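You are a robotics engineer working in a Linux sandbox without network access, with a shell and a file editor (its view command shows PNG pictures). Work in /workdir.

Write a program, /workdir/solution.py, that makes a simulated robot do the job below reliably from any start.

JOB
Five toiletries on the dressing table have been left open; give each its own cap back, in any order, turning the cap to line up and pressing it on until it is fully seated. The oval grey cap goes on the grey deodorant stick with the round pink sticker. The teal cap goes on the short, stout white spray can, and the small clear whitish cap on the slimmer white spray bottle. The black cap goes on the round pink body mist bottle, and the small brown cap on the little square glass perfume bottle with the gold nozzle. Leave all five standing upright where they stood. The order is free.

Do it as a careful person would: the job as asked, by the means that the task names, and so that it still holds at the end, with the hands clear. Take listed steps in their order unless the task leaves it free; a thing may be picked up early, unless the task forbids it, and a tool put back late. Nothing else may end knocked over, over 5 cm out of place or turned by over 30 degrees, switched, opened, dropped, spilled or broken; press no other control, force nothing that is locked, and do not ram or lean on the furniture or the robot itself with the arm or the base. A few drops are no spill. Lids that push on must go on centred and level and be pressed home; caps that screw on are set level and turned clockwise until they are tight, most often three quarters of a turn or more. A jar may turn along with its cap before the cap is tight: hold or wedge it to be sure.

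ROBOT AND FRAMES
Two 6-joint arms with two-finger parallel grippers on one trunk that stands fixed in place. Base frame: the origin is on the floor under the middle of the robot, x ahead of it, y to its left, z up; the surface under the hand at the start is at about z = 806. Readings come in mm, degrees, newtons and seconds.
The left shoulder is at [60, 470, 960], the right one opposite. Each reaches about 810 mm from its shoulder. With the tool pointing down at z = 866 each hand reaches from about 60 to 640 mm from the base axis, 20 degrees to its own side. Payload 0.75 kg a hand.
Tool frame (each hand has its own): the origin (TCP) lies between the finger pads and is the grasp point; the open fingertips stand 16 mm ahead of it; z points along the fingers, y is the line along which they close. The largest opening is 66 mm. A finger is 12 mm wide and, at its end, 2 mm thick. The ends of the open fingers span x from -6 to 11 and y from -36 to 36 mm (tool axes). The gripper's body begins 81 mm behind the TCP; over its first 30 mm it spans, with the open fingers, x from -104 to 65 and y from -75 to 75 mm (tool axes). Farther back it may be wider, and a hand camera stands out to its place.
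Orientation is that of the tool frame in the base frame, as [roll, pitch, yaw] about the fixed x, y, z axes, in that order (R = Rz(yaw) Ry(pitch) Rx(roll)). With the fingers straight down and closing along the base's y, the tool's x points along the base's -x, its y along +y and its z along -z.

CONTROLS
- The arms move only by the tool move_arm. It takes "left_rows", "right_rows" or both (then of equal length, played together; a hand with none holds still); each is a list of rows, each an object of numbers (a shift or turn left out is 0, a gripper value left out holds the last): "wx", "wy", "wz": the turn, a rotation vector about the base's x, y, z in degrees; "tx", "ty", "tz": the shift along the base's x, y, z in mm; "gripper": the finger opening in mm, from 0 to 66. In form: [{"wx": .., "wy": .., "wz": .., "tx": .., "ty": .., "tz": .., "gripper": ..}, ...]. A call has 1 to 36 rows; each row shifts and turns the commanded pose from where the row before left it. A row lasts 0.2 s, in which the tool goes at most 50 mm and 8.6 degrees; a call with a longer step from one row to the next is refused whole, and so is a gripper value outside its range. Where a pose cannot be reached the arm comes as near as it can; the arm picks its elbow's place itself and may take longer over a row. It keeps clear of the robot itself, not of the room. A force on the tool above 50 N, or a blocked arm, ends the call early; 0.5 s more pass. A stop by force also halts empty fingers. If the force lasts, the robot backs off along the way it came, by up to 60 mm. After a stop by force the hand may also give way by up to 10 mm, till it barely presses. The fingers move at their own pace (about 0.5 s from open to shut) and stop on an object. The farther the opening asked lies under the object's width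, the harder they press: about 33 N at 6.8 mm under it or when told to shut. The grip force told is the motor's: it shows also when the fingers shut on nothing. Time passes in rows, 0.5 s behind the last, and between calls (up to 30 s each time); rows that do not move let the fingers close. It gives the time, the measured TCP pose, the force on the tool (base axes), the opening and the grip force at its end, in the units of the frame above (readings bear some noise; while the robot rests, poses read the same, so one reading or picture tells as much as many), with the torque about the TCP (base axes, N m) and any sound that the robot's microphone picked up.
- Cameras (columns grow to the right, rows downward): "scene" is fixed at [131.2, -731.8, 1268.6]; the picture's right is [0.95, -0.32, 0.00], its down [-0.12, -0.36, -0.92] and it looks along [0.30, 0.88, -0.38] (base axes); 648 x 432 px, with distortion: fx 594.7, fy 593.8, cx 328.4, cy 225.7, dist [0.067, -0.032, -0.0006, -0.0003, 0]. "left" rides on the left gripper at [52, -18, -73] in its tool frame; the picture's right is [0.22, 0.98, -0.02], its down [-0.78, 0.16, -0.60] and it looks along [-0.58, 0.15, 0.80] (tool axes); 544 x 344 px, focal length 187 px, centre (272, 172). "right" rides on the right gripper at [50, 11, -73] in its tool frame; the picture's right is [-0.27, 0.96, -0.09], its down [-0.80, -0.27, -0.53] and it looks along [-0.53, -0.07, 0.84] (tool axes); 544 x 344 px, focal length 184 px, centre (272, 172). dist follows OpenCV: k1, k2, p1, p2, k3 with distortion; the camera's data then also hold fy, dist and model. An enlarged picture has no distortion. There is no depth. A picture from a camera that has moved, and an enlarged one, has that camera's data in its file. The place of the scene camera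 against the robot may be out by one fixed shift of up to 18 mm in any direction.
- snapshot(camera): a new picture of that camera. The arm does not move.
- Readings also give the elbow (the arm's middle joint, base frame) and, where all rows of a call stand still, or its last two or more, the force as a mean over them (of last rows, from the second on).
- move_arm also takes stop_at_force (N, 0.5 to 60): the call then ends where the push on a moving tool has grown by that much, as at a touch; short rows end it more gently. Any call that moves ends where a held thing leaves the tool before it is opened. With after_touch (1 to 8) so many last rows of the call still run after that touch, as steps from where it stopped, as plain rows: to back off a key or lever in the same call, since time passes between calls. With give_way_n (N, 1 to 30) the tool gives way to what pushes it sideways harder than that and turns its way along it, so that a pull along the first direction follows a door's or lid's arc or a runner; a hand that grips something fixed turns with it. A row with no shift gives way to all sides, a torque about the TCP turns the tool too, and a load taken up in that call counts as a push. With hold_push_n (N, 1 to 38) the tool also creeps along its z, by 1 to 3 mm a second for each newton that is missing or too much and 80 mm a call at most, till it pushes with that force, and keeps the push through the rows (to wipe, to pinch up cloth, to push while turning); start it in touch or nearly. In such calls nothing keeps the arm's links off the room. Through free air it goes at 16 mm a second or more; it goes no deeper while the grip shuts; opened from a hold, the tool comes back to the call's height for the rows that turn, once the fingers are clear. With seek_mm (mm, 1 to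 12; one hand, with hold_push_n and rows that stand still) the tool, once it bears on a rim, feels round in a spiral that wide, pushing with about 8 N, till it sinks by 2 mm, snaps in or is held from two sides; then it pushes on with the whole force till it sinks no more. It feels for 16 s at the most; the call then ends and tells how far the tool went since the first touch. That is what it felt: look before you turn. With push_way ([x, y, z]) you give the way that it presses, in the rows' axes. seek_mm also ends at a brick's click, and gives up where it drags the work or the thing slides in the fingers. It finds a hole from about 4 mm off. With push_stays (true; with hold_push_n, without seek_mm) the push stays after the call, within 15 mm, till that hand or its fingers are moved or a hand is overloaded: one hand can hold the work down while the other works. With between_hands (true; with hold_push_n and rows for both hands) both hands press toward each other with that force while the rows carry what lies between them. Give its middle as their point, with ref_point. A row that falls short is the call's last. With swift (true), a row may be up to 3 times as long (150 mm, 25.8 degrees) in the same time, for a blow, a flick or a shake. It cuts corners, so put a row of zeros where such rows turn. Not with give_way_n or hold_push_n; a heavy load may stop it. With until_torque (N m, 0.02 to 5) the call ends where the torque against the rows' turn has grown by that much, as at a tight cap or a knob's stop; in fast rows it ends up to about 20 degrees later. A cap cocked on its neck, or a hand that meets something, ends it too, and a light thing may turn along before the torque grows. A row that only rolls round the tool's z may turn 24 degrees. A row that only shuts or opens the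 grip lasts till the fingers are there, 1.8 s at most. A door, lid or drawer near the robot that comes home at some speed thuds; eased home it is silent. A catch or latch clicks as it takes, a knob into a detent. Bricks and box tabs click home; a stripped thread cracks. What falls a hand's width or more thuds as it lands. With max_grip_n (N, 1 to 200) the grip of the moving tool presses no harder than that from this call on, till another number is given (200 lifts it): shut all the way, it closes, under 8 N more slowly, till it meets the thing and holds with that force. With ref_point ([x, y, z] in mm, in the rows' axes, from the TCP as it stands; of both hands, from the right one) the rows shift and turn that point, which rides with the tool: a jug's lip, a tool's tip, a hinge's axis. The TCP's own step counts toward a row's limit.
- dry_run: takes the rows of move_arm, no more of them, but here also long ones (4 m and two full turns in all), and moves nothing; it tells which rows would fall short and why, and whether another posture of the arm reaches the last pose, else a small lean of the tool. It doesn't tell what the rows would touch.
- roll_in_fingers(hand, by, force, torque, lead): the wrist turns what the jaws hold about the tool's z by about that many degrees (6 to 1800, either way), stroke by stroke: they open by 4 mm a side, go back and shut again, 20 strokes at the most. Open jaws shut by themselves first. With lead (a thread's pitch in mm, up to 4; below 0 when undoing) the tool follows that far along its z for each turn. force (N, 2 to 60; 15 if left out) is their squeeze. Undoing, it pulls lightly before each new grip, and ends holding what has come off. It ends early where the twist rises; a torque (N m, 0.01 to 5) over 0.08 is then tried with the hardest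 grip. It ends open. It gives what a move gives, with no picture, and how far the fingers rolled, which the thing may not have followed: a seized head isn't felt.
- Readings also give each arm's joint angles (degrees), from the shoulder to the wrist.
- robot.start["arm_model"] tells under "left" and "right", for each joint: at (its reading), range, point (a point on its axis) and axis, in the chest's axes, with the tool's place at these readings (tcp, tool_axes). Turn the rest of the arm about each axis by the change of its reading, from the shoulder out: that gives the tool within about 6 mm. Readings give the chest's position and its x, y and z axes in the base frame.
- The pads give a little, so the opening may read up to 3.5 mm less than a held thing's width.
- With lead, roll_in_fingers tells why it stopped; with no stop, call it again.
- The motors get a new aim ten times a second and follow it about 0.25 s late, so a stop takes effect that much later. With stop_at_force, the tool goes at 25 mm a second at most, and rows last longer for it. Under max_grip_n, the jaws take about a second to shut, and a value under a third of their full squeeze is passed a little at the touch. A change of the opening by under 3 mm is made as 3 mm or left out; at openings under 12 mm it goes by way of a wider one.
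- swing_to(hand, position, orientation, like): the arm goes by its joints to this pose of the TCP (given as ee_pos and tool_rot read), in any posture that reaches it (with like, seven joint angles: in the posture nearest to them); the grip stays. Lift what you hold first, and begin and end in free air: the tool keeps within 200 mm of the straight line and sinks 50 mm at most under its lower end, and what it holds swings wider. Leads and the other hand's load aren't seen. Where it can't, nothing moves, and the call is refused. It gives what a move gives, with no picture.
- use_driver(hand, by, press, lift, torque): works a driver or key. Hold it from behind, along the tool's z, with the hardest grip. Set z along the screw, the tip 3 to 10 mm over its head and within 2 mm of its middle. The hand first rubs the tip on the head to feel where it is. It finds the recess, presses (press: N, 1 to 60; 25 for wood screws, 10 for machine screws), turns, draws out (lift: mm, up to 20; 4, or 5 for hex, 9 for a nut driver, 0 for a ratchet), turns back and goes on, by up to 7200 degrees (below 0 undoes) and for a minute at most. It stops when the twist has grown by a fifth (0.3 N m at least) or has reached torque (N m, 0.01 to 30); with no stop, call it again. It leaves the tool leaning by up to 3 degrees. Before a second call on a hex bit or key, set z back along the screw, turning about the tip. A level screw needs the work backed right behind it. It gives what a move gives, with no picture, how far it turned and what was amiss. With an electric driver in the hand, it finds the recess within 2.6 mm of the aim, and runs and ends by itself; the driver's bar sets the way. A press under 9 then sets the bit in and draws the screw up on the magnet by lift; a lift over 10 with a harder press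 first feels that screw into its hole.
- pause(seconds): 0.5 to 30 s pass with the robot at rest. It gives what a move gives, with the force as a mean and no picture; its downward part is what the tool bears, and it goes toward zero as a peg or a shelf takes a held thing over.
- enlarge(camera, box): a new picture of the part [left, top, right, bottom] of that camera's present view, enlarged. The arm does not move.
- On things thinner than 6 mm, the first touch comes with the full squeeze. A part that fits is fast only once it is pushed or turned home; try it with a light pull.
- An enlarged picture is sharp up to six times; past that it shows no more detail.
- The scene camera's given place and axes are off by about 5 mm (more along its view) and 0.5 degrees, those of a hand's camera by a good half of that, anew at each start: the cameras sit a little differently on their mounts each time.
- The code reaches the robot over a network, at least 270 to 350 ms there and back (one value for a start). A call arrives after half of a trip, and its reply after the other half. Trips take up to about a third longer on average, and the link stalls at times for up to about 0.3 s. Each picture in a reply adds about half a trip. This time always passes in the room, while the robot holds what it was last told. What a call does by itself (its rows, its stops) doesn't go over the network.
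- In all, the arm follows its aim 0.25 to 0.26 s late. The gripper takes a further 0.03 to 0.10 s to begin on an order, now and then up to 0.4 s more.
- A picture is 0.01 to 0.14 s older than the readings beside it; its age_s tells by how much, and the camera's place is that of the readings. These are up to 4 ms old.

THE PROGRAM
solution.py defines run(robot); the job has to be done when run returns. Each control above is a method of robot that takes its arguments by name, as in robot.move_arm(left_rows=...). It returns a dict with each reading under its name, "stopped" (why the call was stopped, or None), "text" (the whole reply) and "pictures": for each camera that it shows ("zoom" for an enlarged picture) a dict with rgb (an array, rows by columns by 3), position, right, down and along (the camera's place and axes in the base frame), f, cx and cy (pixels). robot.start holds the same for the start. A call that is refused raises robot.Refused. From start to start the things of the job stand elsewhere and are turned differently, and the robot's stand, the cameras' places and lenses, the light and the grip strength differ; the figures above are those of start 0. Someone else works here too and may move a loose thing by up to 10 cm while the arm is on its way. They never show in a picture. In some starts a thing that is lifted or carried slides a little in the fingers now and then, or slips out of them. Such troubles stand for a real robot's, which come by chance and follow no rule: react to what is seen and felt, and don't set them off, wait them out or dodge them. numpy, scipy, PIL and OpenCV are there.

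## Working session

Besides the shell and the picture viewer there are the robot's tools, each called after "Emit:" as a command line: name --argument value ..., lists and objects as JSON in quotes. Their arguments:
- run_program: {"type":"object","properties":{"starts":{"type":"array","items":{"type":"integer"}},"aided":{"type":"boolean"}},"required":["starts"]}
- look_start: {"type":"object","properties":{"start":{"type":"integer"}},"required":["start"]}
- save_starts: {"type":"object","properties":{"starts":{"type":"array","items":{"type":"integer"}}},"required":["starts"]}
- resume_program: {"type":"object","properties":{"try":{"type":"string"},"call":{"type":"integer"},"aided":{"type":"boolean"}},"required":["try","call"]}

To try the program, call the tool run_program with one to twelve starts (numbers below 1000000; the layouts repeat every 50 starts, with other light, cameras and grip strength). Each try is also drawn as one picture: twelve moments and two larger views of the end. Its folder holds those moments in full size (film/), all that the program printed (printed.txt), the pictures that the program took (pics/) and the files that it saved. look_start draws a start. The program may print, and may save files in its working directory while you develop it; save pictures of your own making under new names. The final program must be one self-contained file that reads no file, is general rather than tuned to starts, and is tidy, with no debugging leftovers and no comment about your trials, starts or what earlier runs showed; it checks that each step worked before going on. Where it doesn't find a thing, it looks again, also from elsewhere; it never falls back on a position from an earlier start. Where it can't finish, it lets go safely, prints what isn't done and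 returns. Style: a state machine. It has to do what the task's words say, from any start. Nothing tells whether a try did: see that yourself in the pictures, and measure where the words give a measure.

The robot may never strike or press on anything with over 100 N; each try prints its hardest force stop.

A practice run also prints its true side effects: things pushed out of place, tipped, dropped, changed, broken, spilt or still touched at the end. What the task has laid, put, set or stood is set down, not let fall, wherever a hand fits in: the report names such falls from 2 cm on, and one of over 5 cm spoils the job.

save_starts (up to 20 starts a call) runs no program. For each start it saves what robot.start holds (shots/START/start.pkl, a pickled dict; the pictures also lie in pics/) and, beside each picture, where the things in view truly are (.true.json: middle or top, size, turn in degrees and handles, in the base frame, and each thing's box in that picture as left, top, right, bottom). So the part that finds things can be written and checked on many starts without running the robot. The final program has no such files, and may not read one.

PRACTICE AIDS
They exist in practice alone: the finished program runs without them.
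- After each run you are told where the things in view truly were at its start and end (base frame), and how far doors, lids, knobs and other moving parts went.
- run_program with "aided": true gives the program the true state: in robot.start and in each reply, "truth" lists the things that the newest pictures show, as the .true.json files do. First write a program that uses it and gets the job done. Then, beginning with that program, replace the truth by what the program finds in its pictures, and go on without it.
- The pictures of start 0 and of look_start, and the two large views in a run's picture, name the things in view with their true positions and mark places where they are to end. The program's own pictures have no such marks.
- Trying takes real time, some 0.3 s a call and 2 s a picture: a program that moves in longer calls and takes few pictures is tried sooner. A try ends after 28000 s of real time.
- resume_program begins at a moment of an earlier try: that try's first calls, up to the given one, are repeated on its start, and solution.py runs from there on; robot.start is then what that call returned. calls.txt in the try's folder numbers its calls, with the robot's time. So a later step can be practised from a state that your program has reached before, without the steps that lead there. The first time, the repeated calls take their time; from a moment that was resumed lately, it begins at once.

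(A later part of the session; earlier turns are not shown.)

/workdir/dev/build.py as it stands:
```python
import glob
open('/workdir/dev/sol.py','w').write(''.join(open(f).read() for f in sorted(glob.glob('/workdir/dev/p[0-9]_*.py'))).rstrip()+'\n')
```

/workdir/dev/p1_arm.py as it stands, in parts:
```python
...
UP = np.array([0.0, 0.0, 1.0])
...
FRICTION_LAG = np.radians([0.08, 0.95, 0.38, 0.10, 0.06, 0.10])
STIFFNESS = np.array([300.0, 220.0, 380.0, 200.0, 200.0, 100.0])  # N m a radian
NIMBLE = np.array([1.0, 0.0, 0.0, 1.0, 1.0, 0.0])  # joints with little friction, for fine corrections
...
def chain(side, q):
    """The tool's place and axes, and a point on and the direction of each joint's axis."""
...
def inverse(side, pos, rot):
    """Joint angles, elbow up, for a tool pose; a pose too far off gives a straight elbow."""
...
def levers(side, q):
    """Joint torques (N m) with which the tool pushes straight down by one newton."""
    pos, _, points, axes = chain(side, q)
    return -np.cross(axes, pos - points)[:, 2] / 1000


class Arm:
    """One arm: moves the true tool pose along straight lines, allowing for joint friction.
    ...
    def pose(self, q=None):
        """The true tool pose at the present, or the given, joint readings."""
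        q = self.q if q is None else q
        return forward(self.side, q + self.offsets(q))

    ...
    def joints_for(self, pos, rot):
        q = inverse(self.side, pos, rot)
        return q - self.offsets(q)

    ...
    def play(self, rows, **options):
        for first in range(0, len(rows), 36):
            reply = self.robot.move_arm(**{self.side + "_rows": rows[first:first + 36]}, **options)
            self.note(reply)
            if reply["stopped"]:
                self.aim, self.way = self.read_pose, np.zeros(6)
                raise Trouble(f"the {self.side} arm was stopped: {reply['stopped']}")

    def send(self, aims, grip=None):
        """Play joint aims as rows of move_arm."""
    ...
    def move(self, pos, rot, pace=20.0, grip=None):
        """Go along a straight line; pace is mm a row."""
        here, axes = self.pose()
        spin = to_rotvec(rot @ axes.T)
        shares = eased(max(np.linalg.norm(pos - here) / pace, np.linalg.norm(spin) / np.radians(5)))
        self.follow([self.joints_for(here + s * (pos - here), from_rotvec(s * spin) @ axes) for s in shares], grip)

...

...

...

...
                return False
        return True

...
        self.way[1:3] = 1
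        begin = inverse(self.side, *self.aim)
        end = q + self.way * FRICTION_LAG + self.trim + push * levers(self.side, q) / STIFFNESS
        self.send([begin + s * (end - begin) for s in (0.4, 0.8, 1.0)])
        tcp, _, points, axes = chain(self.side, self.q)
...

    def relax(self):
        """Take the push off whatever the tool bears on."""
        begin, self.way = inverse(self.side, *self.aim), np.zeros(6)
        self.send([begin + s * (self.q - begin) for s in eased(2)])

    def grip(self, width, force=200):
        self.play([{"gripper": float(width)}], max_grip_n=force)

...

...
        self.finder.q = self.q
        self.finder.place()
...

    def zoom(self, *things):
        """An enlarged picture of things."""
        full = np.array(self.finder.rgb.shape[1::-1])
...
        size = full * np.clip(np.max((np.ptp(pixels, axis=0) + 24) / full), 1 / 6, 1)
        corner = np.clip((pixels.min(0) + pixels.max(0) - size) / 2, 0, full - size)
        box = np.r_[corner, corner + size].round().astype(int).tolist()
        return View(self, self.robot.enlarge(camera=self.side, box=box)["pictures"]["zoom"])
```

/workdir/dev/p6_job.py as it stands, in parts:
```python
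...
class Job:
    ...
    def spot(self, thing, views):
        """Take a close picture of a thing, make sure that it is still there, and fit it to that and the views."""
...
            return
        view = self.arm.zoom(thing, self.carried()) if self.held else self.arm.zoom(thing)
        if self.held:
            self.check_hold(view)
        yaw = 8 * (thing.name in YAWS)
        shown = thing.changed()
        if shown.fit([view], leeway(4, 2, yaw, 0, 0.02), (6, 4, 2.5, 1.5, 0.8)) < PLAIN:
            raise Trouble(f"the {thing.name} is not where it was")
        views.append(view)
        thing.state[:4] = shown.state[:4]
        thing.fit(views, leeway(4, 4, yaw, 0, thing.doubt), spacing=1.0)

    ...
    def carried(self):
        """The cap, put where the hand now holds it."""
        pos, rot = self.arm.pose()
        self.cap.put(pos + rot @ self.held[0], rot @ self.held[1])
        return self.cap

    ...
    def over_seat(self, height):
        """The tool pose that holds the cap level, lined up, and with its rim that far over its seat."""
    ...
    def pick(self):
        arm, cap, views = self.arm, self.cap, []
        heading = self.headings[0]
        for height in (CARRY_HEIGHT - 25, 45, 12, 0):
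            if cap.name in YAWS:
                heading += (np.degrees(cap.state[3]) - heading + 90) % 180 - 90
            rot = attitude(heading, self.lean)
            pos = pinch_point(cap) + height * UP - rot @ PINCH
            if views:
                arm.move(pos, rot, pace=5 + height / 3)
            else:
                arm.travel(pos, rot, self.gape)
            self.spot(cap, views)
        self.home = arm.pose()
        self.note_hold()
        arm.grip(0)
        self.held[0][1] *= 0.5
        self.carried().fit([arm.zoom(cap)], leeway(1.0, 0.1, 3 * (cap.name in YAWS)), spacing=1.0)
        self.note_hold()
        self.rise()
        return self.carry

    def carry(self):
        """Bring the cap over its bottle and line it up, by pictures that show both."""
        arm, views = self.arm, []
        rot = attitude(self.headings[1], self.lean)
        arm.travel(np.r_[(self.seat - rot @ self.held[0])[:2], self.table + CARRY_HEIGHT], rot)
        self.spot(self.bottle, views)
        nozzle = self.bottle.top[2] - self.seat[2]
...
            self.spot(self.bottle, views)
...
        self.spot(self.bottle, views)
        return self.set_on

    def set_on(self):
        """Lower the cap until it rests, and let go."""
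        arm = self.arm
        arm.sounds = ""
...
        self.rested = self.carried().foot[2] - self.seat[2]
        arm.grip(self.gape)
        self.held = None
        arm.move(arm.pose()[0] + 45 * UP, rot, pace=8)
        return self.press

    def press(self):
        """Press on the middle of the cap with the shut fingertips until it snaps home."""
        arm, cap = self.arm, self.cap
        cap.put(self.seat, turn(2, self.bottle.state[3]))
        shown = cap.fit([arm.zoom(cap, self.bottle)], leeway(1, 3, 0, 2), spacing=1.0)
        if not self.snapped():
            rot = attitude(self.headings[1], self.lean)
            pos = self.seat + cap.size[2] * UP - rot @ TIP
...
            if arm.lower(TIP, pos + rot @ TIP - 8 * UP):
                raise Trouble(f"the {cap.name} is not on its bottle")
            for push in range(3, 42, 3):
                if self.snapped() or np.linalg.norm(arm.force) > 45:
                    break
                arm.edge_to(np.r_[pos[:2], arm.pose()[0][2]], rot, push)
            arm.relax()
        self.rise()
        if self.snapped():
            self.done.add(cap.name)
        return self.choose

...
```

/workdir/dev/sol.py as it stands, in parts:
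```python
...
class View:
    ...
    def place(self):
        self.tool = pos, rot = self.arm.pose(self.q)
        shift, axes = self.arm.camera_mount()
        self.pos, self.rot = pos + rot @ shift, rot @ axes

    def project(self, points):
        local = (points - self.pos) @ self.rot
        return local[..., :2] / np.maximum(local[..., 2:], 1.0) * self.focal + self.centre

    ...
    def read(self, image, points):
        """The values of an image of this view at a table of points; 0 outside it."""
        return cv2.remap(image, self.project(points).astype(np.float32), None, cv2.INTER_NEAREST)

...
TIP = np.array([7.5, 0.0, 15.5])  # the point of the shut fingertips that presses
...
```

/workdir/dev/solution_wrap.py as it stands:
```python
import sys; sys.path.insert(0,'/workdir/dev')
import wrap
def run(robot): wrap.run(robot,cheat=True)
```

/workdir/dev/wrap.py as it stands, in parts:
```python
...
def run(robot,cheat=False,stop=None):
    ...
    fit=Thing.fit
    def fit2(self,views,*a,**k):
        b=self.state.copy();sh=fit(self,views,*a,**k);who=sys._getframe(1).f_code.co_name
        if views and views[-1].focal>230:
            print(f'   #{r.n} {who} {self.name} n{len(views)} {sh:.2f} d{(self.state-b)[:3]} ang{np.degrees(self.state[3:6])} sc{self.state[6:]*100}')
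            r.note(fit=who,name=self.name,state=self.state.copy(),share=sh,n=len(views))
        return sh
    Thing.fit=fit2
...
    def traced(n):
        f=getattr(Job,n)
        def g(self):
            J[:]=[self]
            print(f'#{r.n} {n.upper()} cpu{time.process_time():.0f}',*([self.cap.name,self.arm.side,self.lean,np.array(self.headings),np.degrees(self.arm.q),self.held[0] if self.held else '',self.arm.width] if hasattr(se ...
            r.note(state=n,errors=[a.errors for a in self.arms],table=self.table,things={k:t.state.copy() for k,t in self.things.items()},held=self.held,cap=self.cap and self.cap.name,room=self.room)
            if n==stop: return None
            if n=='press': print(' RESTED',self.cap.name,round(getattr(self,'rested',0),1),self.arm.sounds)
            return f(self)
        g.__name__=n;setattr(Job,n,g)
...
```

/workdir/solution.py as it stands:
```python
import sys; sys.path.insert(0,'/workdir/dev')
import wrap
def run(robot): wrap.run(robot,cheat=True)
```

```bash
cd /workdir/dev; cp solution_wrap.py ../solution.py; python3 - <<'E'
s=open('p1_arm.py').read()
a=s.index('    def edge_to(');b=s.index('    def relax(')
s=s[:a]+'''    def nudge(self, shift):
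        """A small step with no turn in it, which the arm follows most steadily."""
        self.aim = self.aim[0] + shift, self.aim[1]
        self.play([dict(zip(("tx", "ty", "tz"), (shift / 3).tolist()))] * 3)

    def lower(self, pos, step=2.0):
        """Go down to a place in small steps; tells whether it got there without meeting something."""
        heights = [self.pose()[0][2]]
        while heights[-1] > pos[2] + step / 2:
            self.nudge(np.r_[np.clip(0.4 * (pos - self.pose()[0])[:2], -0.7, 0.7), -step])
            heights.append(self.pose()[0][2])
            if len(heights) > 3 and heights[-3] - heights[-1] < 0.6 * step and self.force[2] > 3:
                return False
        return True

    def bear_down(self, place, rot, push):
        """Press down on a place with about push newtons, loading each joint so that the tool does not stray."""
        q = self.joints_for(np.r_[place[:2], self.pose()[0][2]], rot)
        self.way[1:3] = 1
        begin = inverse(self.side, *self.aim)
        end = q + self.way * FRICTION_LAG + self.trim + push * levers(self.side, q) / STIFFNESS
        self.send([begin + s * (end - begin) for s in (0.4, 0.8, 1.0)])
        tcp, _, points, axes = chain(self.side, self.q)
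        miss = (place - self.pose()[0])[:2]
        self.trim += 0.4 * np.linalg.pinv(np.cross(axes, tcp - points)[:, :2].T * NIMBLE) @ miss

'''+s[b:]
s=s.replace('''    def zoom(self, *things):
        """An enlarged picture of things."""
        self.finder.q = self.q
        self.finder.place()
        full = np.array(self.finder.rgb.shape[1::-1])
        pixels = np.clip(self.finder.project(np.vstack([thing.corners for thing in things])), 0, full)
''','''    def in_picture(self, points):
        """Where points lie in the camera's present view, as shares of its width and height."""
        self.finder.q = self.q
        self.finder.place()
        return self.finder.project(points) / self.finder.rgb.shape[1::-1]

    def zoom(self, *things):
        """An enlarged picture of things."""
        full = np.array(self.finder.rgb.shape[1::-1])
        pixels = full * np.clip(self.in_picture(np.vstack([thing.corners for thing in things])), 0, 1)
''')
open('p1_arm.py','w').write(s)
s=open('p6_job.py').read()
s=s.replace('''        view = self.arm.zoom(thing, self.carried()) if self.held''','''        if np.abs(self.arm.in_picture(thing.top - 30 * UP) - 0.5).max() > 0.49:
            return
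        view = self.arm.zoom(thing, self.carried()) if self.held''')
s=s.replace('''        for gap in (26, 10):
            arm.move(*self.over_seat(nozzle + gap), pace=gap / 2)
            self.spot(self.bottle, views)
''','''        for gap in (36, 18):
            arm.move(*self.over_seat(nozzle + gap), pace=gap / 3)
            self.spot(self.bottle, views)
        arm.lower(self.over_seat(nozzle + 8)[0])
        self.spot(self.bottle, views)
''')
s=s.replace('''        pos, rot = self.over_seat(-6)
        arm.lower(pos, rot)
        arm.edge_to(np.r_[pos[:2], arm.pose()[0][2]], rot)
''','''        rot = arm.pose()[1]
        arm.lower(self.seat + 1.5 * UP - rot @ self.held[0])
''').replace('''        arm.lower(self.over_seat(nozzle + 8)[0])
''','''        arm.lower(self.seat + (nozzle + 8) * UP - arm.pose()[1] @ self.held[0])
''')
s=s.replace('arm.pose()[0] + 50 * UP','arm.pose()[0] + 45 * UP')
s=s.replace('''            arm.grip(0)
            arm.move(pos + 10 * UP, rot, pace=5)
            if arm.lower(pos - 8 * UP, rot):''','''            arm.move(pos + 50 * UP, rot)
            arm.move(pos + 14 * UP, rot, pace=6, grip=0)
            if arm.lower(pos - 8 * UP):''')
open('p6_job.py','w').write(s)
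# lower() should steer a point of the tool, not the TCP
s=open('p1_arm.py').read()
s=s.replace('''    def lower(self, pos, step=2.0):
        """Go down to a place in small steps; tells whether it got there without meeting something."""
        heights = [self.pose()[0][2]]
        while heights[-1] > pos[2] + step / 2:
            self.nudge(np.r_[np.clip(0.4 * (pos - self.pose()[0])[:2], -0.7, 0.7), -step])
            heights.append(self.pose()[0][2])
''','''    def where(self, point):
        pos, rot = self.pose()
        return pos + rot @ point

    def lower(self, point, place, step=2.0):
        """Bring a point of the tool down to a place in small steps; tells whether it met nothing on the way."""
        heights = [self.where(point)[2]]
        while heights[-1] > place[2] + step / 2:
            self.nudge(np.r_[np.clip(0.4 * (place - self.where(point))[:2], -0.7, 0.7), -step])
            heights.append(self.where(point)[2])
''')
open('p1_arm.py','w').write(s)
s=open('p6_job.py').read()
s=s.replace('arm.lower(self.seat + (nozzle + 8) * UP - arm.pose()[1] @ self.held[0])','arm.lower(self.held[0], self.seat + (nozzle + 8) * UP)')
s=s.replace('arm.lower(self.seat + 1.5 * UP - rot @ self.held[0])','arm.lower(self.held[0], self.seat + 1.5 * UP)')
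s=s.replace('arm.lower(pos - 8 * UP)','arm.lower(TIP, pos + rot @ TIP - 8 * UP)')
open('p6_job.py','w').write(s)
s=open('wrap.py').read()
a=s.index('    edge=Arm.edge_to');b=s.index('    def traced')
s=s[:a]+'''    edge,nudge=Arm.bear_down,Arm.nudge
    def edge2(self,pos,rot,push):
        edge(self,pos,rot,push);print(f'   #{r.n} bear {push} e{self.pose()[0]-pos} F{self.force}')
    def nudge2(self,sh):
        nudge(self,sh);l=sys._getframe(1).f_locals
        if 'place' in l: print(f'   #{r.n} nudge e{self.where(l["point"])-l["place"]} F{self.force}')
    Arm.bear_down,Arm.nudge=edge2,nudge2
'''+s[b:]
s=s.replace("views[-1].focal>200","views[-1].focal>230")
open('wrap.py','w').write(s)
E
python3 build.py; python3 -c "import sol,wrap"
```

```text
(no output)
```

Emit:
run_program --starts '[0,1,3,7,9,11,20,25]' --aided true

```text
start 0: the program ran to its end; ended at 241 s after 142 calls; force stops 0; side effects: square perfume/cap is still touched; picture: runs/019_start0/film.png
truly, at the start (base frame, mm): deodorant stick middle [512.0, 294.0, 855.0], turned 144.0 degrees; dry shampoo can middle [467.0, 151.0, 851.0], turned 58.0 degrees; small face mist middle [366.0, 58.0, 853.0], turned 0.0 degrees; pink body mist middle [503.0, -70.0, 855.0], turned -138.0 degrees; square perfume bottle middle [490.0, -294.0, 845.0], turned 83.0 degrees; pink body mist cap middle [347.0, -113.0, 823.0], turned -64.0 degrees; small face mist spray button middle [366.0, 58.0, 908.0], slid to -0.0 (shut 0.0, open 4.0); square perfume bottle cap middle [324.0, -208.0, 821.0], turned -92.0 degrees; small face mist cap middle [347.0, -1.0, 821.0], turned -56.0 degrees; pink body mist spray button middle [503.0, -70.0, 912.0], slid to -0.0 (shut 0.0, open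 4.0); square perfume bottle spray button middle [490.0, -294.0, 893.0], slid to -0.0 (shut 0.0, open 4.0); dry shampoo can cap middle [356.0, 121.0, 824.0], turned -59.0 degrees; roll-on cap middle [582.0, -175.0, 893.0], turned -68.0 degrees; deodorant spray button middle [626.0, -127.0, 993.0], slid to -0.0 (shut 0.0, open 3.0); dry shampoo can spray button middle [467.0, 151.0, 905.0], slid to -0.0 (shut 0.0, open 4.0); roll-on deodorant middle [582.0, -175.0, 855.0], turned -68.0 degrees
truly, at the end (base frame, mm): deodorant stick middle [512.0, 294.0, 855.0], turned 144.0 degrees; dry shampoo can middle [467.0, 151.0, 851.0], turned 58.0 degrees; small face mist middle [366.0, 58.0, 853.0], turned 0.0 degrees; pink body mist middle [503.0, -70.0, 855.0], turned -138.0 degrees; square perfume bottle middle [494.0, -292.0, 845.0], turned 82.0 degrees; square perfume bottle cap middle [494.0, -292.0, 892.0], turned -122.0 degrees; setting spray middle [612.0, -341.0, 971.0], turned -134.0 degrees; powder jar middle [629.0, -277.0, 924.0], turned -92.0 degrees; powder jar lid middle [629.0, -277.0, 937.0], turned -92.0 degrees; curler handle middle [594.0, -411.0, 918.0], turned to -0.0 degrees (shut 0.0, open 15.0); eyelash curler middle [606.0, -423.0, 931.0], turned -131.0 degrees; roll-on deodorant middle [582.0, -175.0, 855.0], turned -68.0 degrees; silver mascara middle [534.0, -443.0, 854.0], turned -142.0 degrees; setting spray cap middle [612.0, -341.0, 1042.0], turned -134.0 degrees; right small drawer middle [644.0, -352.0, 849.0], slid to 0.0 (shut 0.0, open 149.0); pink body mist spray button middle [503.0, -70.0, 912.0], slid to -0.0 (shut 0.0, open 4.0)
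truly, parts that move: small face mist spray button slides from 0 (shut) to 4 (open) mm: -0 at the start, -0 to -0 on the way, -0 at the end; pink body mist spray button slides from 0 (shut) to 4 (open) mm: -0 at the start, -0 to -0 on the way, -0 at the end; square perfume bottle spray button slides from 0 (shut) to 4 (open) mm: -0 at the start, -0 to -0 on the way, -0 at the end; deodorant spray button slides from 0 (shut) to 3 (open) mm: -0 at the start, -0 to -0 on the way, -0 at the end; dry shampoo can spray button slides from 0 (shut) to 4 (open) mm: -0 at the start, -0 to -0 on the way, -0 at the end; speaker play button slides from 0 (shut) to 2 (open) mm: -0 at the start, -0 to -0 on the way, -0 at the end; drop-shaped perfume bottle spray button slides from 0 (shut) to 4 (open) mm: -0 at the start, -0 to -0 on the way, -0 at the end; speaker power button slides from 0 (shut) to 2 (open) mm: -0 at the start, -0 to -0 on the way, -0 at the end
CRASH
done 0

start 1: the program ran to its end; ended at 426 s after 245 calls; force stops 0; side effects: the hand isn't clear of face mist/cap; picture: runs/019_start1/film.png
truly, at the start (base frame, mm): deodorant stick middle [543.0, 176.0, 774.0], turned -144.0 degrees; dry shampoo can middle [513.0, 247.0, 770.0], turned -177.0 degrees; small face mist middle [446.0, 23.0, 774.0], turned 30.0 degrees; pink body mist middle [436.0, -55.0, 776.0], turned -124.0 degrees; square perfume bottle middle [349.0, -191.0, 762.0], turned 43.0 degrees; round perfume bottle cap middle [621.0, 279.0, 927.0], turned -90.0 degrees; dry shampoo can spray button middle [513.0, 247.0, 820.0], slid to -0.0 (shut 0.0, open 4.0); green mousse can cap middle [624.0, 154.0, 930.0], turned -126.0 degrees; drop-shaped perfume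 bottle cap middle [638.0, 339.0, 908.0], turned -88.0 degrees; drop-shaped perfume bottle spray button middle [638.0, 339.0, 907.0], slid to -0.0 (shut 0.0, open 4.0); lilac liner brush middle [581.0, 299.0, 826.0], turned -170.0 degrees; round perfume bottle middle [621.0, 279.0, 871.0], turned -90.0 degrees; peach perfume bottle spray button middle [661.0, 288.0, 916.0], slid to -0.0 (shut 0.0, open 4.0); travel atomiser cap middle [624.0, 388.0, 898.0], turned -84.0 degrees; tall perfume bottle cap middle [653.0, 395.0, 951.0], turned -77.0 degrees; square perfume bottle spray button middle [349.0, -191.0, 803.0], slid to -0.0 (shut 0.0, open 4.0)
truly, at the end (base frame, mm): deodorant stick middle [543.0, 176.0, 774.0], turned -144.0 degrees; dry shampoo can middle [513.0, 247.0, 770.0], turned -177.0 degrees; small face mist middle [446.0, 22.0, 774.0], turned 30.0 degrees; pink body mist middle [436.0, -55.0, 776.0], turned -124.0 degrees; square perfume bottle middle [350.0, -187.0, 762.0], turned 43.0 degrees; small face mist spray button middle [446.0, 22.0, 828.0], slid to -0.0 (shut 0.0, open 4.0); small face mist cap middle [446.0, 23.0, 826.0], turned -142.0 degrees; pink body mist cap middle [436.0, -55.0, 831.0], turned 13.0 degrees; roll-on cap middle [604.0, -78.0, 807.0], turned -146.0 degrees; deodorant spray button middle [639.0, -19.0, 901.0], slid to -0.0 (shut 0.0, open 3.0); white deodorant can middle [639.0, -19.0, 809.0], turned -154.0 degrees; dry shampoo can cap middle [371.0, 167.0, 746.0], turned -134.0 degrees; roll-on deodorant middle [604.0, -78.0, 772.0], turned -146.0 degrees; wide table drawer middle [465.0, 25.0, 646.0], slid to -0.0 (shut 0.0, open 269.0); green mousse can middle [624.0, 154.0, 825.0], turned -126.0 degrees;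 green mousse can cap middle [624.0, 154.0, 930.0], turned -126.0 degrees
truly, parts that move: dry shampoo can spray button slides from 0 (shut) to 4 (open) mm: -0 at the start, -0 to -0 on the way, -0 at the end; drop-shaped perfume bottle spray button slides from 0 (shut) to 4 (open) mm: -0 at the start, -0 to -0 on the way, -0 at the end; peach perfume bottle spray button slides from 0 (shut) to 4 (open) mm: -0 at the start, -0 to -0 on the way, -0 at the end; square perfume bottle spray button slides from 0 (shut) to 4 (open) mm: -0 at the start, -0 to 2.5 on the way, -0 at the end; pink body mist spray button slides from 0 (shut) to 4 (open) mm: -0 at the start, -0 to -0 on the way, -0 at the end; small face mist spray button slides from 0 (shut) to 4 (open) mm: -0 at the start, -0 to -0 on the way, -0 at the end; deodorant spray button slides from 0 (shut) to 3 (open) mm: -0 at the start, -0 to -0 on the way, -0 at the end; curler handle turns from 0 (shut) to 15 (open) degrees: -0 at the start, -0 to -0 on the way, -0 at the end
CRASH
done 2

start 3: the program ran to its end; ended at 240 s after 137 calls; force stops 0; side effects: square perfume/cap is still touched; picture: runs/019_start3/film.png
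truly, at the start (base frame, mm): deodorant stick middle [497.0, 382.0, 836.0], turned 171.0 degrees; dry shampoo can middle [456.0, 221.0, 829.0], turned -44.0 degrees; small face mist middle [548.0, 19.0, 834.0], turned 108.0 degrees; pink body mist middle [491.0, -6.0, 836.0], turned -124.0 degrees; square perfume bottle middle [475.0, -68.0, 824.0], turned -96.0 degrees; square perfume bottle spray button middle [475.0, -68.0, 870.0], slid to -0.0 (shut 0.0, open 4.0); pink body mist spray button middle [491.0, -6.0, 893.0], slid to -0.0 (shut 0.0, open 4.0); square perfume bottle cap middle [388.0, -87.0, 802.0], turned -129.0 degrees; pink body mist cap middle [379.0, 2.0, 804.0], turned -116.0 degrees; dry shampoo can spray button middle [456.0, 221.0, 880.0], slid to -0.0 (shut 0.0, open 4.0); small face mist spray button middle [548.0, 19.0, 889.0], slid to -0.0 (shut 0.0, open 4.0); dry shampoo can cap middle [356.0, 209.0, 805.0], turned -134.0 degrees; deodorant stick cap middle [344.0, 292.0, 804.0], turned -84.0 degrees; small face mist cap middle [374.0, 98.0, 803.0], turned -123.0 degrees; green mousse can cap middle [609.0, 204.0, 991.0], turned -135.0 degrees; round perfume bottle cap middle [603.0, 329.0, 1004.0], turned -88.0 degrees
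truly, at the end (base frame, mm): deodorant stick middle [497.0, 382.0, 836.0], turned 171.0 degrees; dry shampoo can middle [456.0, 221.0, 829.0], turned -44.0 degrees; small face mist middle [548.0, 19.0, 834.0], turned 108.0 degrees; pink body mist middle [491.0, -6.0, 836.0], turned -124.0 degrees; square perfume bottle middle [477.0, -66.0, 824.0], turned -96.0 degrees; square perfume bottle cap middle [477.0, -66.0, 869.0], turned -120.0 degrees; pink body mist spray button middle [491.0, -6.0, 893.0], slid to -0.0 (shut 0.0, open 4.0); small face mist spray button middle [548.0, 19.0, 889.0], slid to -0.0 (shut 0.0, open 4.0); roll-on cap middle [618.0, -17.0, 870.0], turned -76.0 degrees; pink body mist cap middle [379.0, 2.0, 804.0], turned -116.0 degrees; roll-on deodorant middle [618.0, -17.0, 834.0], turned -76.0 degrees; powder jar middle [659.0, -109.0, 902.0], turned -82.0 degrees; powder jar lid middle [659.0, -109.0, 914.0], turned -82.0 degrees; setting spray middle [643.0, -178.0, 943.0], turned -102.0 degrees; small face mist cap middle [374.0, 98.0, 803.0], turned -123.0 degrees; white deodorant can middle [695.0, -11.0, 868.0], turned -150.0 degrees
truly, parts that move: square perfume bottle spray button slides from 0 (shut) to 4 (open) mm: -0 at the start, -0 to -0 on the way, -0 at the end; pink body mist spray button slides from 0 (shut) to 4 (open) mm: -0 at the start, -0 to -0 on the way, -0 at the end; dry shampoo can spray button slides from 0 (shut) to 4 (open) mm: -0 at the start, -0 to -0 on the way, -0 at the end; small face mist spray button slides from 0 (shut) to 4 (open) mm: -0 at the start, -0 to -0 on the way, -0 at the end; drop-shaped perfume bottle spray button slides from 0 (shut) to 4 (open) mm: -0 at the start, -0 to -0 on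 the way, -0 at the end; peach perfume bottle spray button slides from 0 (shut) to 4 (open) mm: -0 at the start, -0 to -0 on the way, -0 at the end; curler handle turns from 0 (shut) to 15 (open) degrees: -0 at the start, -0 to -0 on the way, -0 at the end; speaker play button slides from 0 (shut) to 2 (open) mm: -0 at the start, -0 to -0 on the way, -0 at the end
CRASH
done 0

start 7: the program ran to its end; ended at 234 s after 135 calls; force stops 0; side effects: square perfume/cap is still touched; picture: runs/019_start7/film.png
truly, at the start (base frame, mm): deodorant stick middle [533.0, 310.0, 845.0], turned 25.0 degrees; dry shampoo can middle [532.0, 224.0, 842.0], turned -180.0 degrees; small face mist middle [342.0, 99.0, 846.0], turned -44.0 degrees; pink body mist middle [426.0, -9.0, 848.0], turned 84.0 degrees; square perfume bottle middle [382.0, -141.0, 835.0], turned 94.0 degrees; square perfume bottle spray button middle [382.0, -141.0, 883.0], slid to -0.0 (shut 0.0, open 4.0); pink body mist spray button middle [426.0, -9.0, 909.0], slid to -0.0 (shut 0.0, open 4.0); small face mist spray button middle [342.0, 99.0, 904.0], slid to -0.0 (shut 0.0, open 4.0); pink body mist cap middle [350.0, -55.0, 814.0], turned -128.0 degrees; square perfume bottle cap middle [320.0, -148.0, 812.0], turned -105.0 degrees; small face mist cap middle [349.0, 51.0, 813.0], turned -115.0 degrees; dry shampoo can cap middle [339.0, 158.0, 815.0], turned -45.0 degrees; roll-on cap middle [582.0, -127.0, 882.0], turned -107.0 degrees; roll-on deodorant middle [582.0, -127.0, 844.0], turned -107.0 degrees; setting spray cap middle [606.0, -300.0, 1030.0], turned -136.0 degrees; wide table drawer middle [441.0, -1.0, 704.0], slid to -0.0 (shut 0.0, open 298.0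)
truly, at the end (base frame, mm): deodorant stick middle [533.0, 310.0, 845.0], turned 25.0 degrees; dry shampoo can middle [532.0, 224.0, 842.0], turned -180.0 degrees; small face mist middle [342.0, 99.0, 846.0], turned -44.0 degrees; pink body mist middle [426.0, -9.0, 848.0], turned 84.0 degrees; square perfume bottle middle [383.0, -141.0, 835.0], turned 94.0 degrees; square perfume bottle cap middle [384.0, -140.0, 882.0], turned -80.0 degrees; pink body mist cap middle [350.0, -55.0, 814.0], turned -128.0 degrees; pink body mist spray button middle [426.0, -9.0, 909.0], slid to -0.0 (shut 0.0, open 4.0); roll-on cap middle [582.0, -127.0, 882.0], turned -107.0 degrees; roll-on deodorant middle [582.0, -127.0, 844.0], turned -107.0 degrees; small face mist cap middle [349.0, 51.0, 813.0], turned -115.0 degrees; small face mist spray button middle [342.0, 99.0, 904.0], slid to -0.0 (shut 0.0, open 4.0); wide table drawer middle [441.0, -1.0, 704.0], slid to -0.0 (shut 0.0, open 298.0); powder jar middle [625.0, -236.0, 915.0], turned -93.0 degrees; powder jar lid middle [625.0, -236.0, 929.0], turned -93.0 degrees; deodorant stick cap middle [358.0, 271.0, 814.0], turned -56.0 degrees
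truly, parts that move: square perfume bottle spray button slides from 0 (shut) to 4 (open) mm: -0 at the start, -0 to -0 on the way, -0 at the end; pink body mist spray button slides from 0 (shut) to 4 (open) mm: -0 at the start, -0 to -0 on the way, -0 at the end; small face mist spray button slides from 0 (shut) to 4 (open) mm: -0 at the start, -0 to -0 on the way, -0 at the end; wide table drawer slides from 0 (shut) to 298 (open) mm: -0 at the start, -0 to -0 on the way, -0 at the end; dry shampoo can spray button slides from 0 (shut) to 4 (open) mm: -0 at the start, -0 to -0 on the way, -0 at the end; curler handle turns from 0 (shut) to 15 (open) degrees: -0 at the start, -0 to -0 on the way, -0 at the end; speaker play button slides from 0 (shut) to 2 (open) mm: -0 at the start, -0 to -0 on the way, -0 at the end; speaker power button slides from 0 (shut) to 2 (open) mm: -0 at the start, -0 to -0 on the way, -0 at the end
CRASH
done 0

start 9: the program ran to its end; ended at 238 s after 133 calls; force stops 0; side effects: square perfume/cap is still touched; picture: runs/019_start9/film.png
truly, at the start (base frame, mm): deodorant stick middle [361.0, 449.0, 764.0], turned 8.0 degrees; dry shampoo can middle [529.0, 187.0, 762.0], turned 74.0 degrees; small face mist middle [460.0, 169.0, 763.0], turned -67.0 degrees; pink body mist middle [552.0, 88.0, 765.0], turned 178.0 degrees; square perfume bottle middle [343.0, -184.0, 755.0], turned -96.0 degrees; round perfume bottle cap middle [600.0, 337.0, 922.0], turned -83.0 degrees; square perfume bottle spray button middle [343.0, -184.0, 797.0], slid to -0.0 (shut 0.0, open 4.0); pink body mist cap middle [357.0, 24.0, 736.0], turned -105.0 degrees; square perfume bottle cap middle [368.0, -81.0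, 734.0], turned -85.0 degrees; drop-shaped perfume bottle spray button middle [617.0, 398.0, 902.0], slid to -0.0 (shut 0.0, open 4.0); drop-shaped perfume bottle cap middle [617.0, 398.0, 902.0], turned -86.0 degrees; lilac liner brush middle [561.0, 357.0, 819.0], turned -169.0 degrees; travel atomiser cap middle [602.0, 447.0, 892.0], turned -82.0 degrees; round perfume bottle middle [600.0, 337.0, 864.0], turned -83.0 degrees; tall perfume bottle cap middle [631.0, 455.0, 947.0], turned -76.0 degrees; peach perfume bottle spray button middle [642.0, 348.0, 911.0], slid to -0.0 (shut 0.0, open 4.0)
truly, at the end (base frame, mm): deodorant stick middle [361.0, 449.0, 764.0], turned 8.0 degrees; dry shampoo can middle [529.0, 187.0, 762.0], turned 74.0 degrees; small face mist middle [460.0, 169.0, 763.0], turned -67.0 degrees; pink body mist middle [552.0, 88.0, 765.0], turned 178.0 degrees; square perfume bottle middle [345.0, -181.0, 755.0], turned -96.0 degrees; square perfume bottle cap middle [345.0, -181.0, 796.0], turned -76.0 degrees; no smoking sign middle [450.0, -326.0, 721.0], turned -90.0 degrees; pink body mist cap middle [357.0, 24.0, 736.0], turned -105.0 degrees; white charging cable middle [427.0, -366.0, 725.0]; no entry sign middle [473.0, -357.0, 723.0], turned -92.0 degrees; mascara cap middle [583.0, -268.0, 789.0], turned -135.0 degrees; deodorant stick cap middle [329.0, 304.0, 736.0], turned -27.0 degrees; silver mascara middle [583.0, -268.0, 762.0], turned -135.0 degrees; setting spray middle [642.0, -167.0, 865.0], turned -127.0 degrees; roll-on cap middle [597.0, -11.0, 800.0], turned -176.0 degrees; dry shampoo can cap middle [350.0, 220.0, 738.0], turned -85.0 degrees
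truly, parts that move: square perfume bottle spray button slides from 0 (shut) to 4 (open) mm: -0 at the start, -0 to -0 on the way, -0 at the end; drop-shaped perfume bottle spray button slides from 0 (shut) to 4 (open) mm: -0 at the start, -0 to -0 on the way, -0 at the end; peach perfume bottle spray button slides from 0 (shut) to 4 (open) mm: -0 at the start, -0 to -0 on the way, -0 at the end; small face mist spray button slides from 0 (shut) to 4 (open) mm: -0 at the start, -0 to -0 on the way, -0 at the end; pink body mist spray button slides from 0 (shut) to 4 (open) mm: -0 at the start, -0 to -0 on the way, -0 at the end; dry shampoo can spray button slides from 0 (shut) to 4 (open) mm: -0 at the start, -0 to -0 on the way, -0 at the end; curler handle turns from 0 (shut) to 15 (open) degrees: -0 at the start, -0 to -0 on the way, -0 at the end; wide table drawer slides from 0 (shut) to 270 (open) mm: -0 at the start, -0 to -0 on the way, -0 at the end
CRASH
done 0

start 11: the program ran to its end; ended at 226 s after 131 calls; force stops 0; side effects: square perfume button is still touched; picture: runs/019_start11/film.png
truly, at the start (base frame, mm): deodorant stick middle [445.0, 316.0, 865.0], turned 62.0 degrees; dry shampoo can middle [567.0, -6.0, 858.0], turned 132.0 degrees; small face mist middle [516.0, -164.0, 862.0], turned 171.0 degrees; pink body mist middle [498.0, -253.0, 864.0], turned 28.0 degrees; square perfume bottle middle [387.0, -264.0, 851.0], turned -109.0 degrees; square perfume bottle spray button middle [387.0, -264.0, 896.0], slid to -0.0 (shut 0.0, open 4.0); pink body mist cap middle [339.0, -125.0, 832.0], turned -154.0 degrees; dry shampoo can cap middle [375.0, 94.0, 832.0], turned -131.0 degrees; deodorant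 stick cap middle [381.0, 199.0, 832.0], turned -97.0 degrees; square perfume bottle cap middle [325.0, -232.0, 829.0], turned -94.0 degrees; small face mist spray button middle [516.0, -164.0, 918.0], slid to -0.0 (shut 0.0, open 4.0); pink body mist spray button middle [498.0, -253.0, 922.0], slid to -0.0 (shut 0.0, open 4.0); small face mist cap middle [347.0, -2.0, 830.0], turned -54.0 degrees; dry shampoo can spray button middle [567.0, -6.0, 911.0], slid to -0.0 (shut 0.0, open 4.0); green mousse can cap middle [644.0, 39.0, 1027.0], turned -76.0 degrees; roll-on cap middle [598.0, -195.0, 902.0], turned -151.0 degrees
truly, at the end (base frame, mm): deodorant stick middle [445.0, 316.0, 865.0], turned 62.0 degrees; dry shampoo can middle [567.0, -6.0, 858.0], turned 132.0 degrees; small face mist middle [516.0, -164.0, 862.0], turned 171.0 degrees; pink body mist middle [498.0, -253.0, 864.0], turned 28.0 degrees; square perfume bottle middle [387.0, -263.0, 851.0], turned -109.0 degrees; square perfume bottle spray button middle [387.0, -263.0, 896.0], slid to 0.5 (shut 0.0, open 4.0); square perfume bottle cap middle [379.0, -219.0, 825.0], turned -89.0 degrees; pink body mist spray button middle [498.0, -253.0, 922.0], slid to -0.0 (shut 0.0, open 4.0); pink body mist cap middle [339.0, -125.0, 832.0], turned -154.0 degrees; roll-on cap middle [598.0, -195.0, 902.0], turned -151.0 degrees; roll-on deodorant middle [598.0, -195.0, 863.0], turned -151.0 degrees; powder jar middle [620.0, -319.0, 933.0], turned -97.0 degrees; powder jar lid middle [620.0, -319.0, 946.0], turned -97.0 degrees; setting spray middle [593.0, -383.0, 980.0], turned -119.0 degrees; curler handle middle [570.0, -452.0, 927.0], turned to -0.0 degrees (shut 0.0, open 15.0); eyelash curler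 middle [580.0, -464.0, 940.0], turned -137.0 degrees
truly, parts that move: square perfume bottle spray button slides from 0 (shut) to 4 (open) mm: -0 at the start, -0 to 2.5 on the way, 0.5 at the end; small face mist spray button slides from 0 (shut) to 4 (open) mm: -0 at the start, -0 to -0 on the way, -0 at the end; pink body mist spray button slides from 0 (shut) to 4 (open) mm: -0 at the start, -0 to -0 on the way, -0 at the end; dry shampoo can spray button slides from 0 (shut) to 4 (open) mm: -0 at the start, -0 to -0 on the way, -0 at the end; speaker play button slides from 0 (shut) to 2 (open) mm: -0 at the start, -0 to -0 on the way, -0 at the end; curler handle turns from 0 (shut) to 15 (open) degrees: -0 at the start, -0 to -0 on the way, -0 at the end; deodorant spray button slides from 0 (shut) to 3 (open) mm: -0 at the start, -0 to -0 on the way, -0 at the end; speaker power button slides from 0 (shut) to 2 (open) mm: -0 at the start, -0 to -0 on the way, -0 at the end
CRASH
done 0

start 20: the program ran to its end; ended at 331 s after 199 calls; force stops 0; side effects: plum mist/cap is still touched; picture: runs/019_start20/film.png
truly, at the start (base frame, mm): deodorant stick middle [426.0, 312.0, 846.0], turned 18.0 degrees; dry shampoo can middle [382.0, 228.0, 839.0], turned 67.0 degrees; small face mist middle [311.0, 127.0, 842.0], turned -91.0 degrees; pink body mist middle [431.0, 94.0, 844.0], turned -147.0 degrees; square perfume bottle middle [341.0, -273.0, 833.0], turned -69.0 degrees; dry shampoo can spray button middle [382.0, 228.0, 891.0], slid to -0.0 (shut 0.0, open 4.0); small face mist spray button middle [311.0, 127.0, 897.0], slid to -0.0 (shut 0.0, open 4.0); pink body mist cap middle [310.0, -30.0, 812.0],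 turned -83.0 degrees; pink body mist spray button middle [431.0, 94.0, 901.0], slid to -0.0 (shut 0.0, open 4.0); square perfume bottle cap middle [319.0, -155.0, 811.0], turned -72.0 degrees; square perfume bottle spray button middle [341.0, -273.0, 881.0], slid to -0.0 (shut 0.0, open 4.0); green mousse can cap middle [584.0, 163.0, 1007.0], turned -55.0 degrees; round perfume bottle cap middle [586.0, 307.0, 1019.0], turned -91.0 degrees; small face mist cap middle [320.0, 64.0, 811.0], turned -119.0 degrees; roll-on cap middle [568.0, -78.0, 880.0], turned -116.0 degrees; deodorant stick cap middle [306.0, 283.0, 813.0], turned -90.0 degrees
truly, at the end (base frame, mm): deodorant stick middle [426.0, 312.0, 846.0], turned 18.0 degrees; dry shampoo can middle [382.0, 228.0, 839.0], turned 67.0 degrees; small face mist middle [311.0, 127.0, 842.0], turned -91.0 degrees; pink body mist middle [431.0, 94.0, 844.0], turned -147.0 degrees; square perfume bottle middle [341.0, -273.0, 833.0], turned -69.0 degrees; pink body mist cap middle [431.0, 93.0, 902.0], turned -69.0 degrees; small face mist spray button middle [311.0, 127.0, 897.0], slid to -0.0 (shut 0.0, open 4.0); dry shampoo can spray button middle [382.0, 228.0, 891.0], slid to -0.0 (shut 0.0, open 4.0); small face mist cap middle [320.0, 64.0, 811.0], turned -119.0 degrees; green mousse can middle [584.0, 163.0, 896.0], turned -55.0 degrees; square perfume bottle spray button middle [341.0, -273.0, 881.0], slid to -0.0 (shut 0.0, open 4.0); green mousse can cap middle [584.0, 163.0, 1007.0], turned -55.0 degrees; dry shampoo can cap middle [305.0, 179.0, 813.0], turned -86.0 degrees; roll-on cap middle [568.0, -78.0, 880.0], turned -116.0 degrees; hair mask lid middle [648.0, 105.0, 861.0], turned -108.0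 degrees; lip balm lid middle [601.0, 243.0, 912.0], turned -89.0 degrees
truly, parts that move: dry shampoo can spray button slides from 0 (shut) to 4 (open) mm: -0 at the start, -0 to -0 on the way, -0 at the end; small face mist spray button slides from 0 (shut) to 4 (open) mm: -0 at the start, -0 to -0 on the way, -0 at the end; pink body mist spray button slides from 0 (shut) to 4 (open) mm: -0 at the start, -0 to -0 on the way, -0 at the end; square perfume bottle spray button slides from 0 (shut) to 4 (open) mm: -0 at the start, -0 to 4.3 on the way, -0 at the end; curler handle turns from 0 (shut) to 15 (open) degrees: -0 at the start, -0 to -0 on the way, -0 at the end
CRASH
done 0

start 25: the program ran to its end; ended at 231 s after 133 calls; force stops 0; side effects: square perfume/cap is still touched; picture: runs/019_start25/film.png
truly, at the start (base frame, mm): deodorant stick middle [589.0, 291.0, 867.0], turned -159.0 degrees; dry shampoo can middle [618.0, 192.0, 862.0], turned 33.0 degrees; small face mist middle [594.0, -23.0, 867.0], turned -99.0 degrees; pink body mist middle [467.0, -104.0, 869.0], turned 87.0 degrees; square perfume bottle middle [430.0, -241.0, 855.0], turned 126.0 degrees; pink body mist spray button middle [467.0, -104.0, 930.0], slid to -0.0 (shut 0.0, open 4.0); pink body mist cap middle [377.0, -109.0, 835.0], turned -123.0 degrees; square perfume bottle spray button middle [430.0, -241.0, 901.0], slid to -0.0 (shut 0.0, open 4.0); small face mist cap middle [380.0, -19.0, 833.0], turned -72.0 degrees; square perfume bottle cap middle [355.0, -227.0, 832.0], turned -96.0 degrees; dry shampoo can cap middle [391.0, 96.0, 836.0], turned -78.0 degrees; small face mist spray button middle [594.0, -23.0, 926.0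], slid to -0.0 (shut 0.0, open 4.0); roll-on cap middle [617.0, -205.0, 902.0], turned -119.0 degrees; roll-on deodorant middle [617.0, -205.0, 865.0], turned -119.0 degrees; wide table drawer middle [484.0, -73.0, 724.0], slid to -0.0 (shut 0.0, open 301.0); deodorant stick cap middle [407.0, 192.0, 835.0], turned -71.0 degrees
truly, at the end (base frame, mm): deodorant stick middle [589.0, 291.0, 867.0], turned -159.0 degrees; dry shampoo can middle [618.0, 192.0, 862.0], turned 33.0 degrees; small face mist middle [594.0, -23.0, 867.0], turned -99.0 degrees; pink body mist middle [467.0, -104.0, 869.0], turned 87.0 degrees; square perfume bottle middle [433.0, -239.0, 855.0], turned 125.0 degrees; square perfume bottle cap middle [434.0, -239.0, 901.0], turned -77.0 degrees; pink body mist spray button middle [467.0, -104.0, 930.0], slid to -0.0 (shut 0.0, open 4.0); pink body mist cap middle [377.0, -109.0, 835.0], turned -123.0 degrees; roll-on cap middle [617.0, -205.0, 902.0], turned -119.0 degrees; roll-on deodorant middle [617.0, -205.0, 865.0], turned -119.0 degrees; powder jar middle [656.0, -320.0, 936.0], turned -96.0 degrees; powder jar lid middle [656.0, -320.0, 949.0], turned -96.0 degrees; small face mist cap middle [380.0, -19.0, 833.0], turned -72.0 degrees; setting spray middle [634.0, -384.0, 981.0], turned -139.0 degrees; mascara cap middle [548.0, -480.0, 900.0], turned -146.0 degrees; small face mist spray button middle [594.0, -23.0, 926.0], slid to -0.0 (shut 0.0, open 4.0)
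truly, parts that move: pink body mist spray button slides from 0 (shut) to 4 (open) mm: -0 at the start, -0 to -0 on the way, -0 at the end; square perfume bottle spray button slides from 0 (shut) to 4 (open) mm: -0 at the start, -0 to -0 on the way, -0 at the end; small face mist spray button slides from 0 (shut) to 4 (open) mm: -0 at the start, -0 to -0 on the way, -0 at the end; wide table drawer slides from 0 (shut) to 301 (open) mm: -0 at the start, -0 to -0 on the way, -0 at the end; dry shampoo can spray button slides from 0 (shut) to 4 (open) mm: -0 at the start, -0 to -0 on the way, -0 at the end; speaker play button slides from 0 (shut) to 2 (open) mm: -0 at the start, -0 to -0 on the way, -0 at the end; speaker power button slides from 0 (shut) to 2 (open) mm: -0 at the start, -0 to -0 on the way, -0 at the end; curler handle turns from 0 (shut) to 15 (open) degrees: -0 at the start, -0 to -0 on the way, -0 at the end
CRASH
done 0
```

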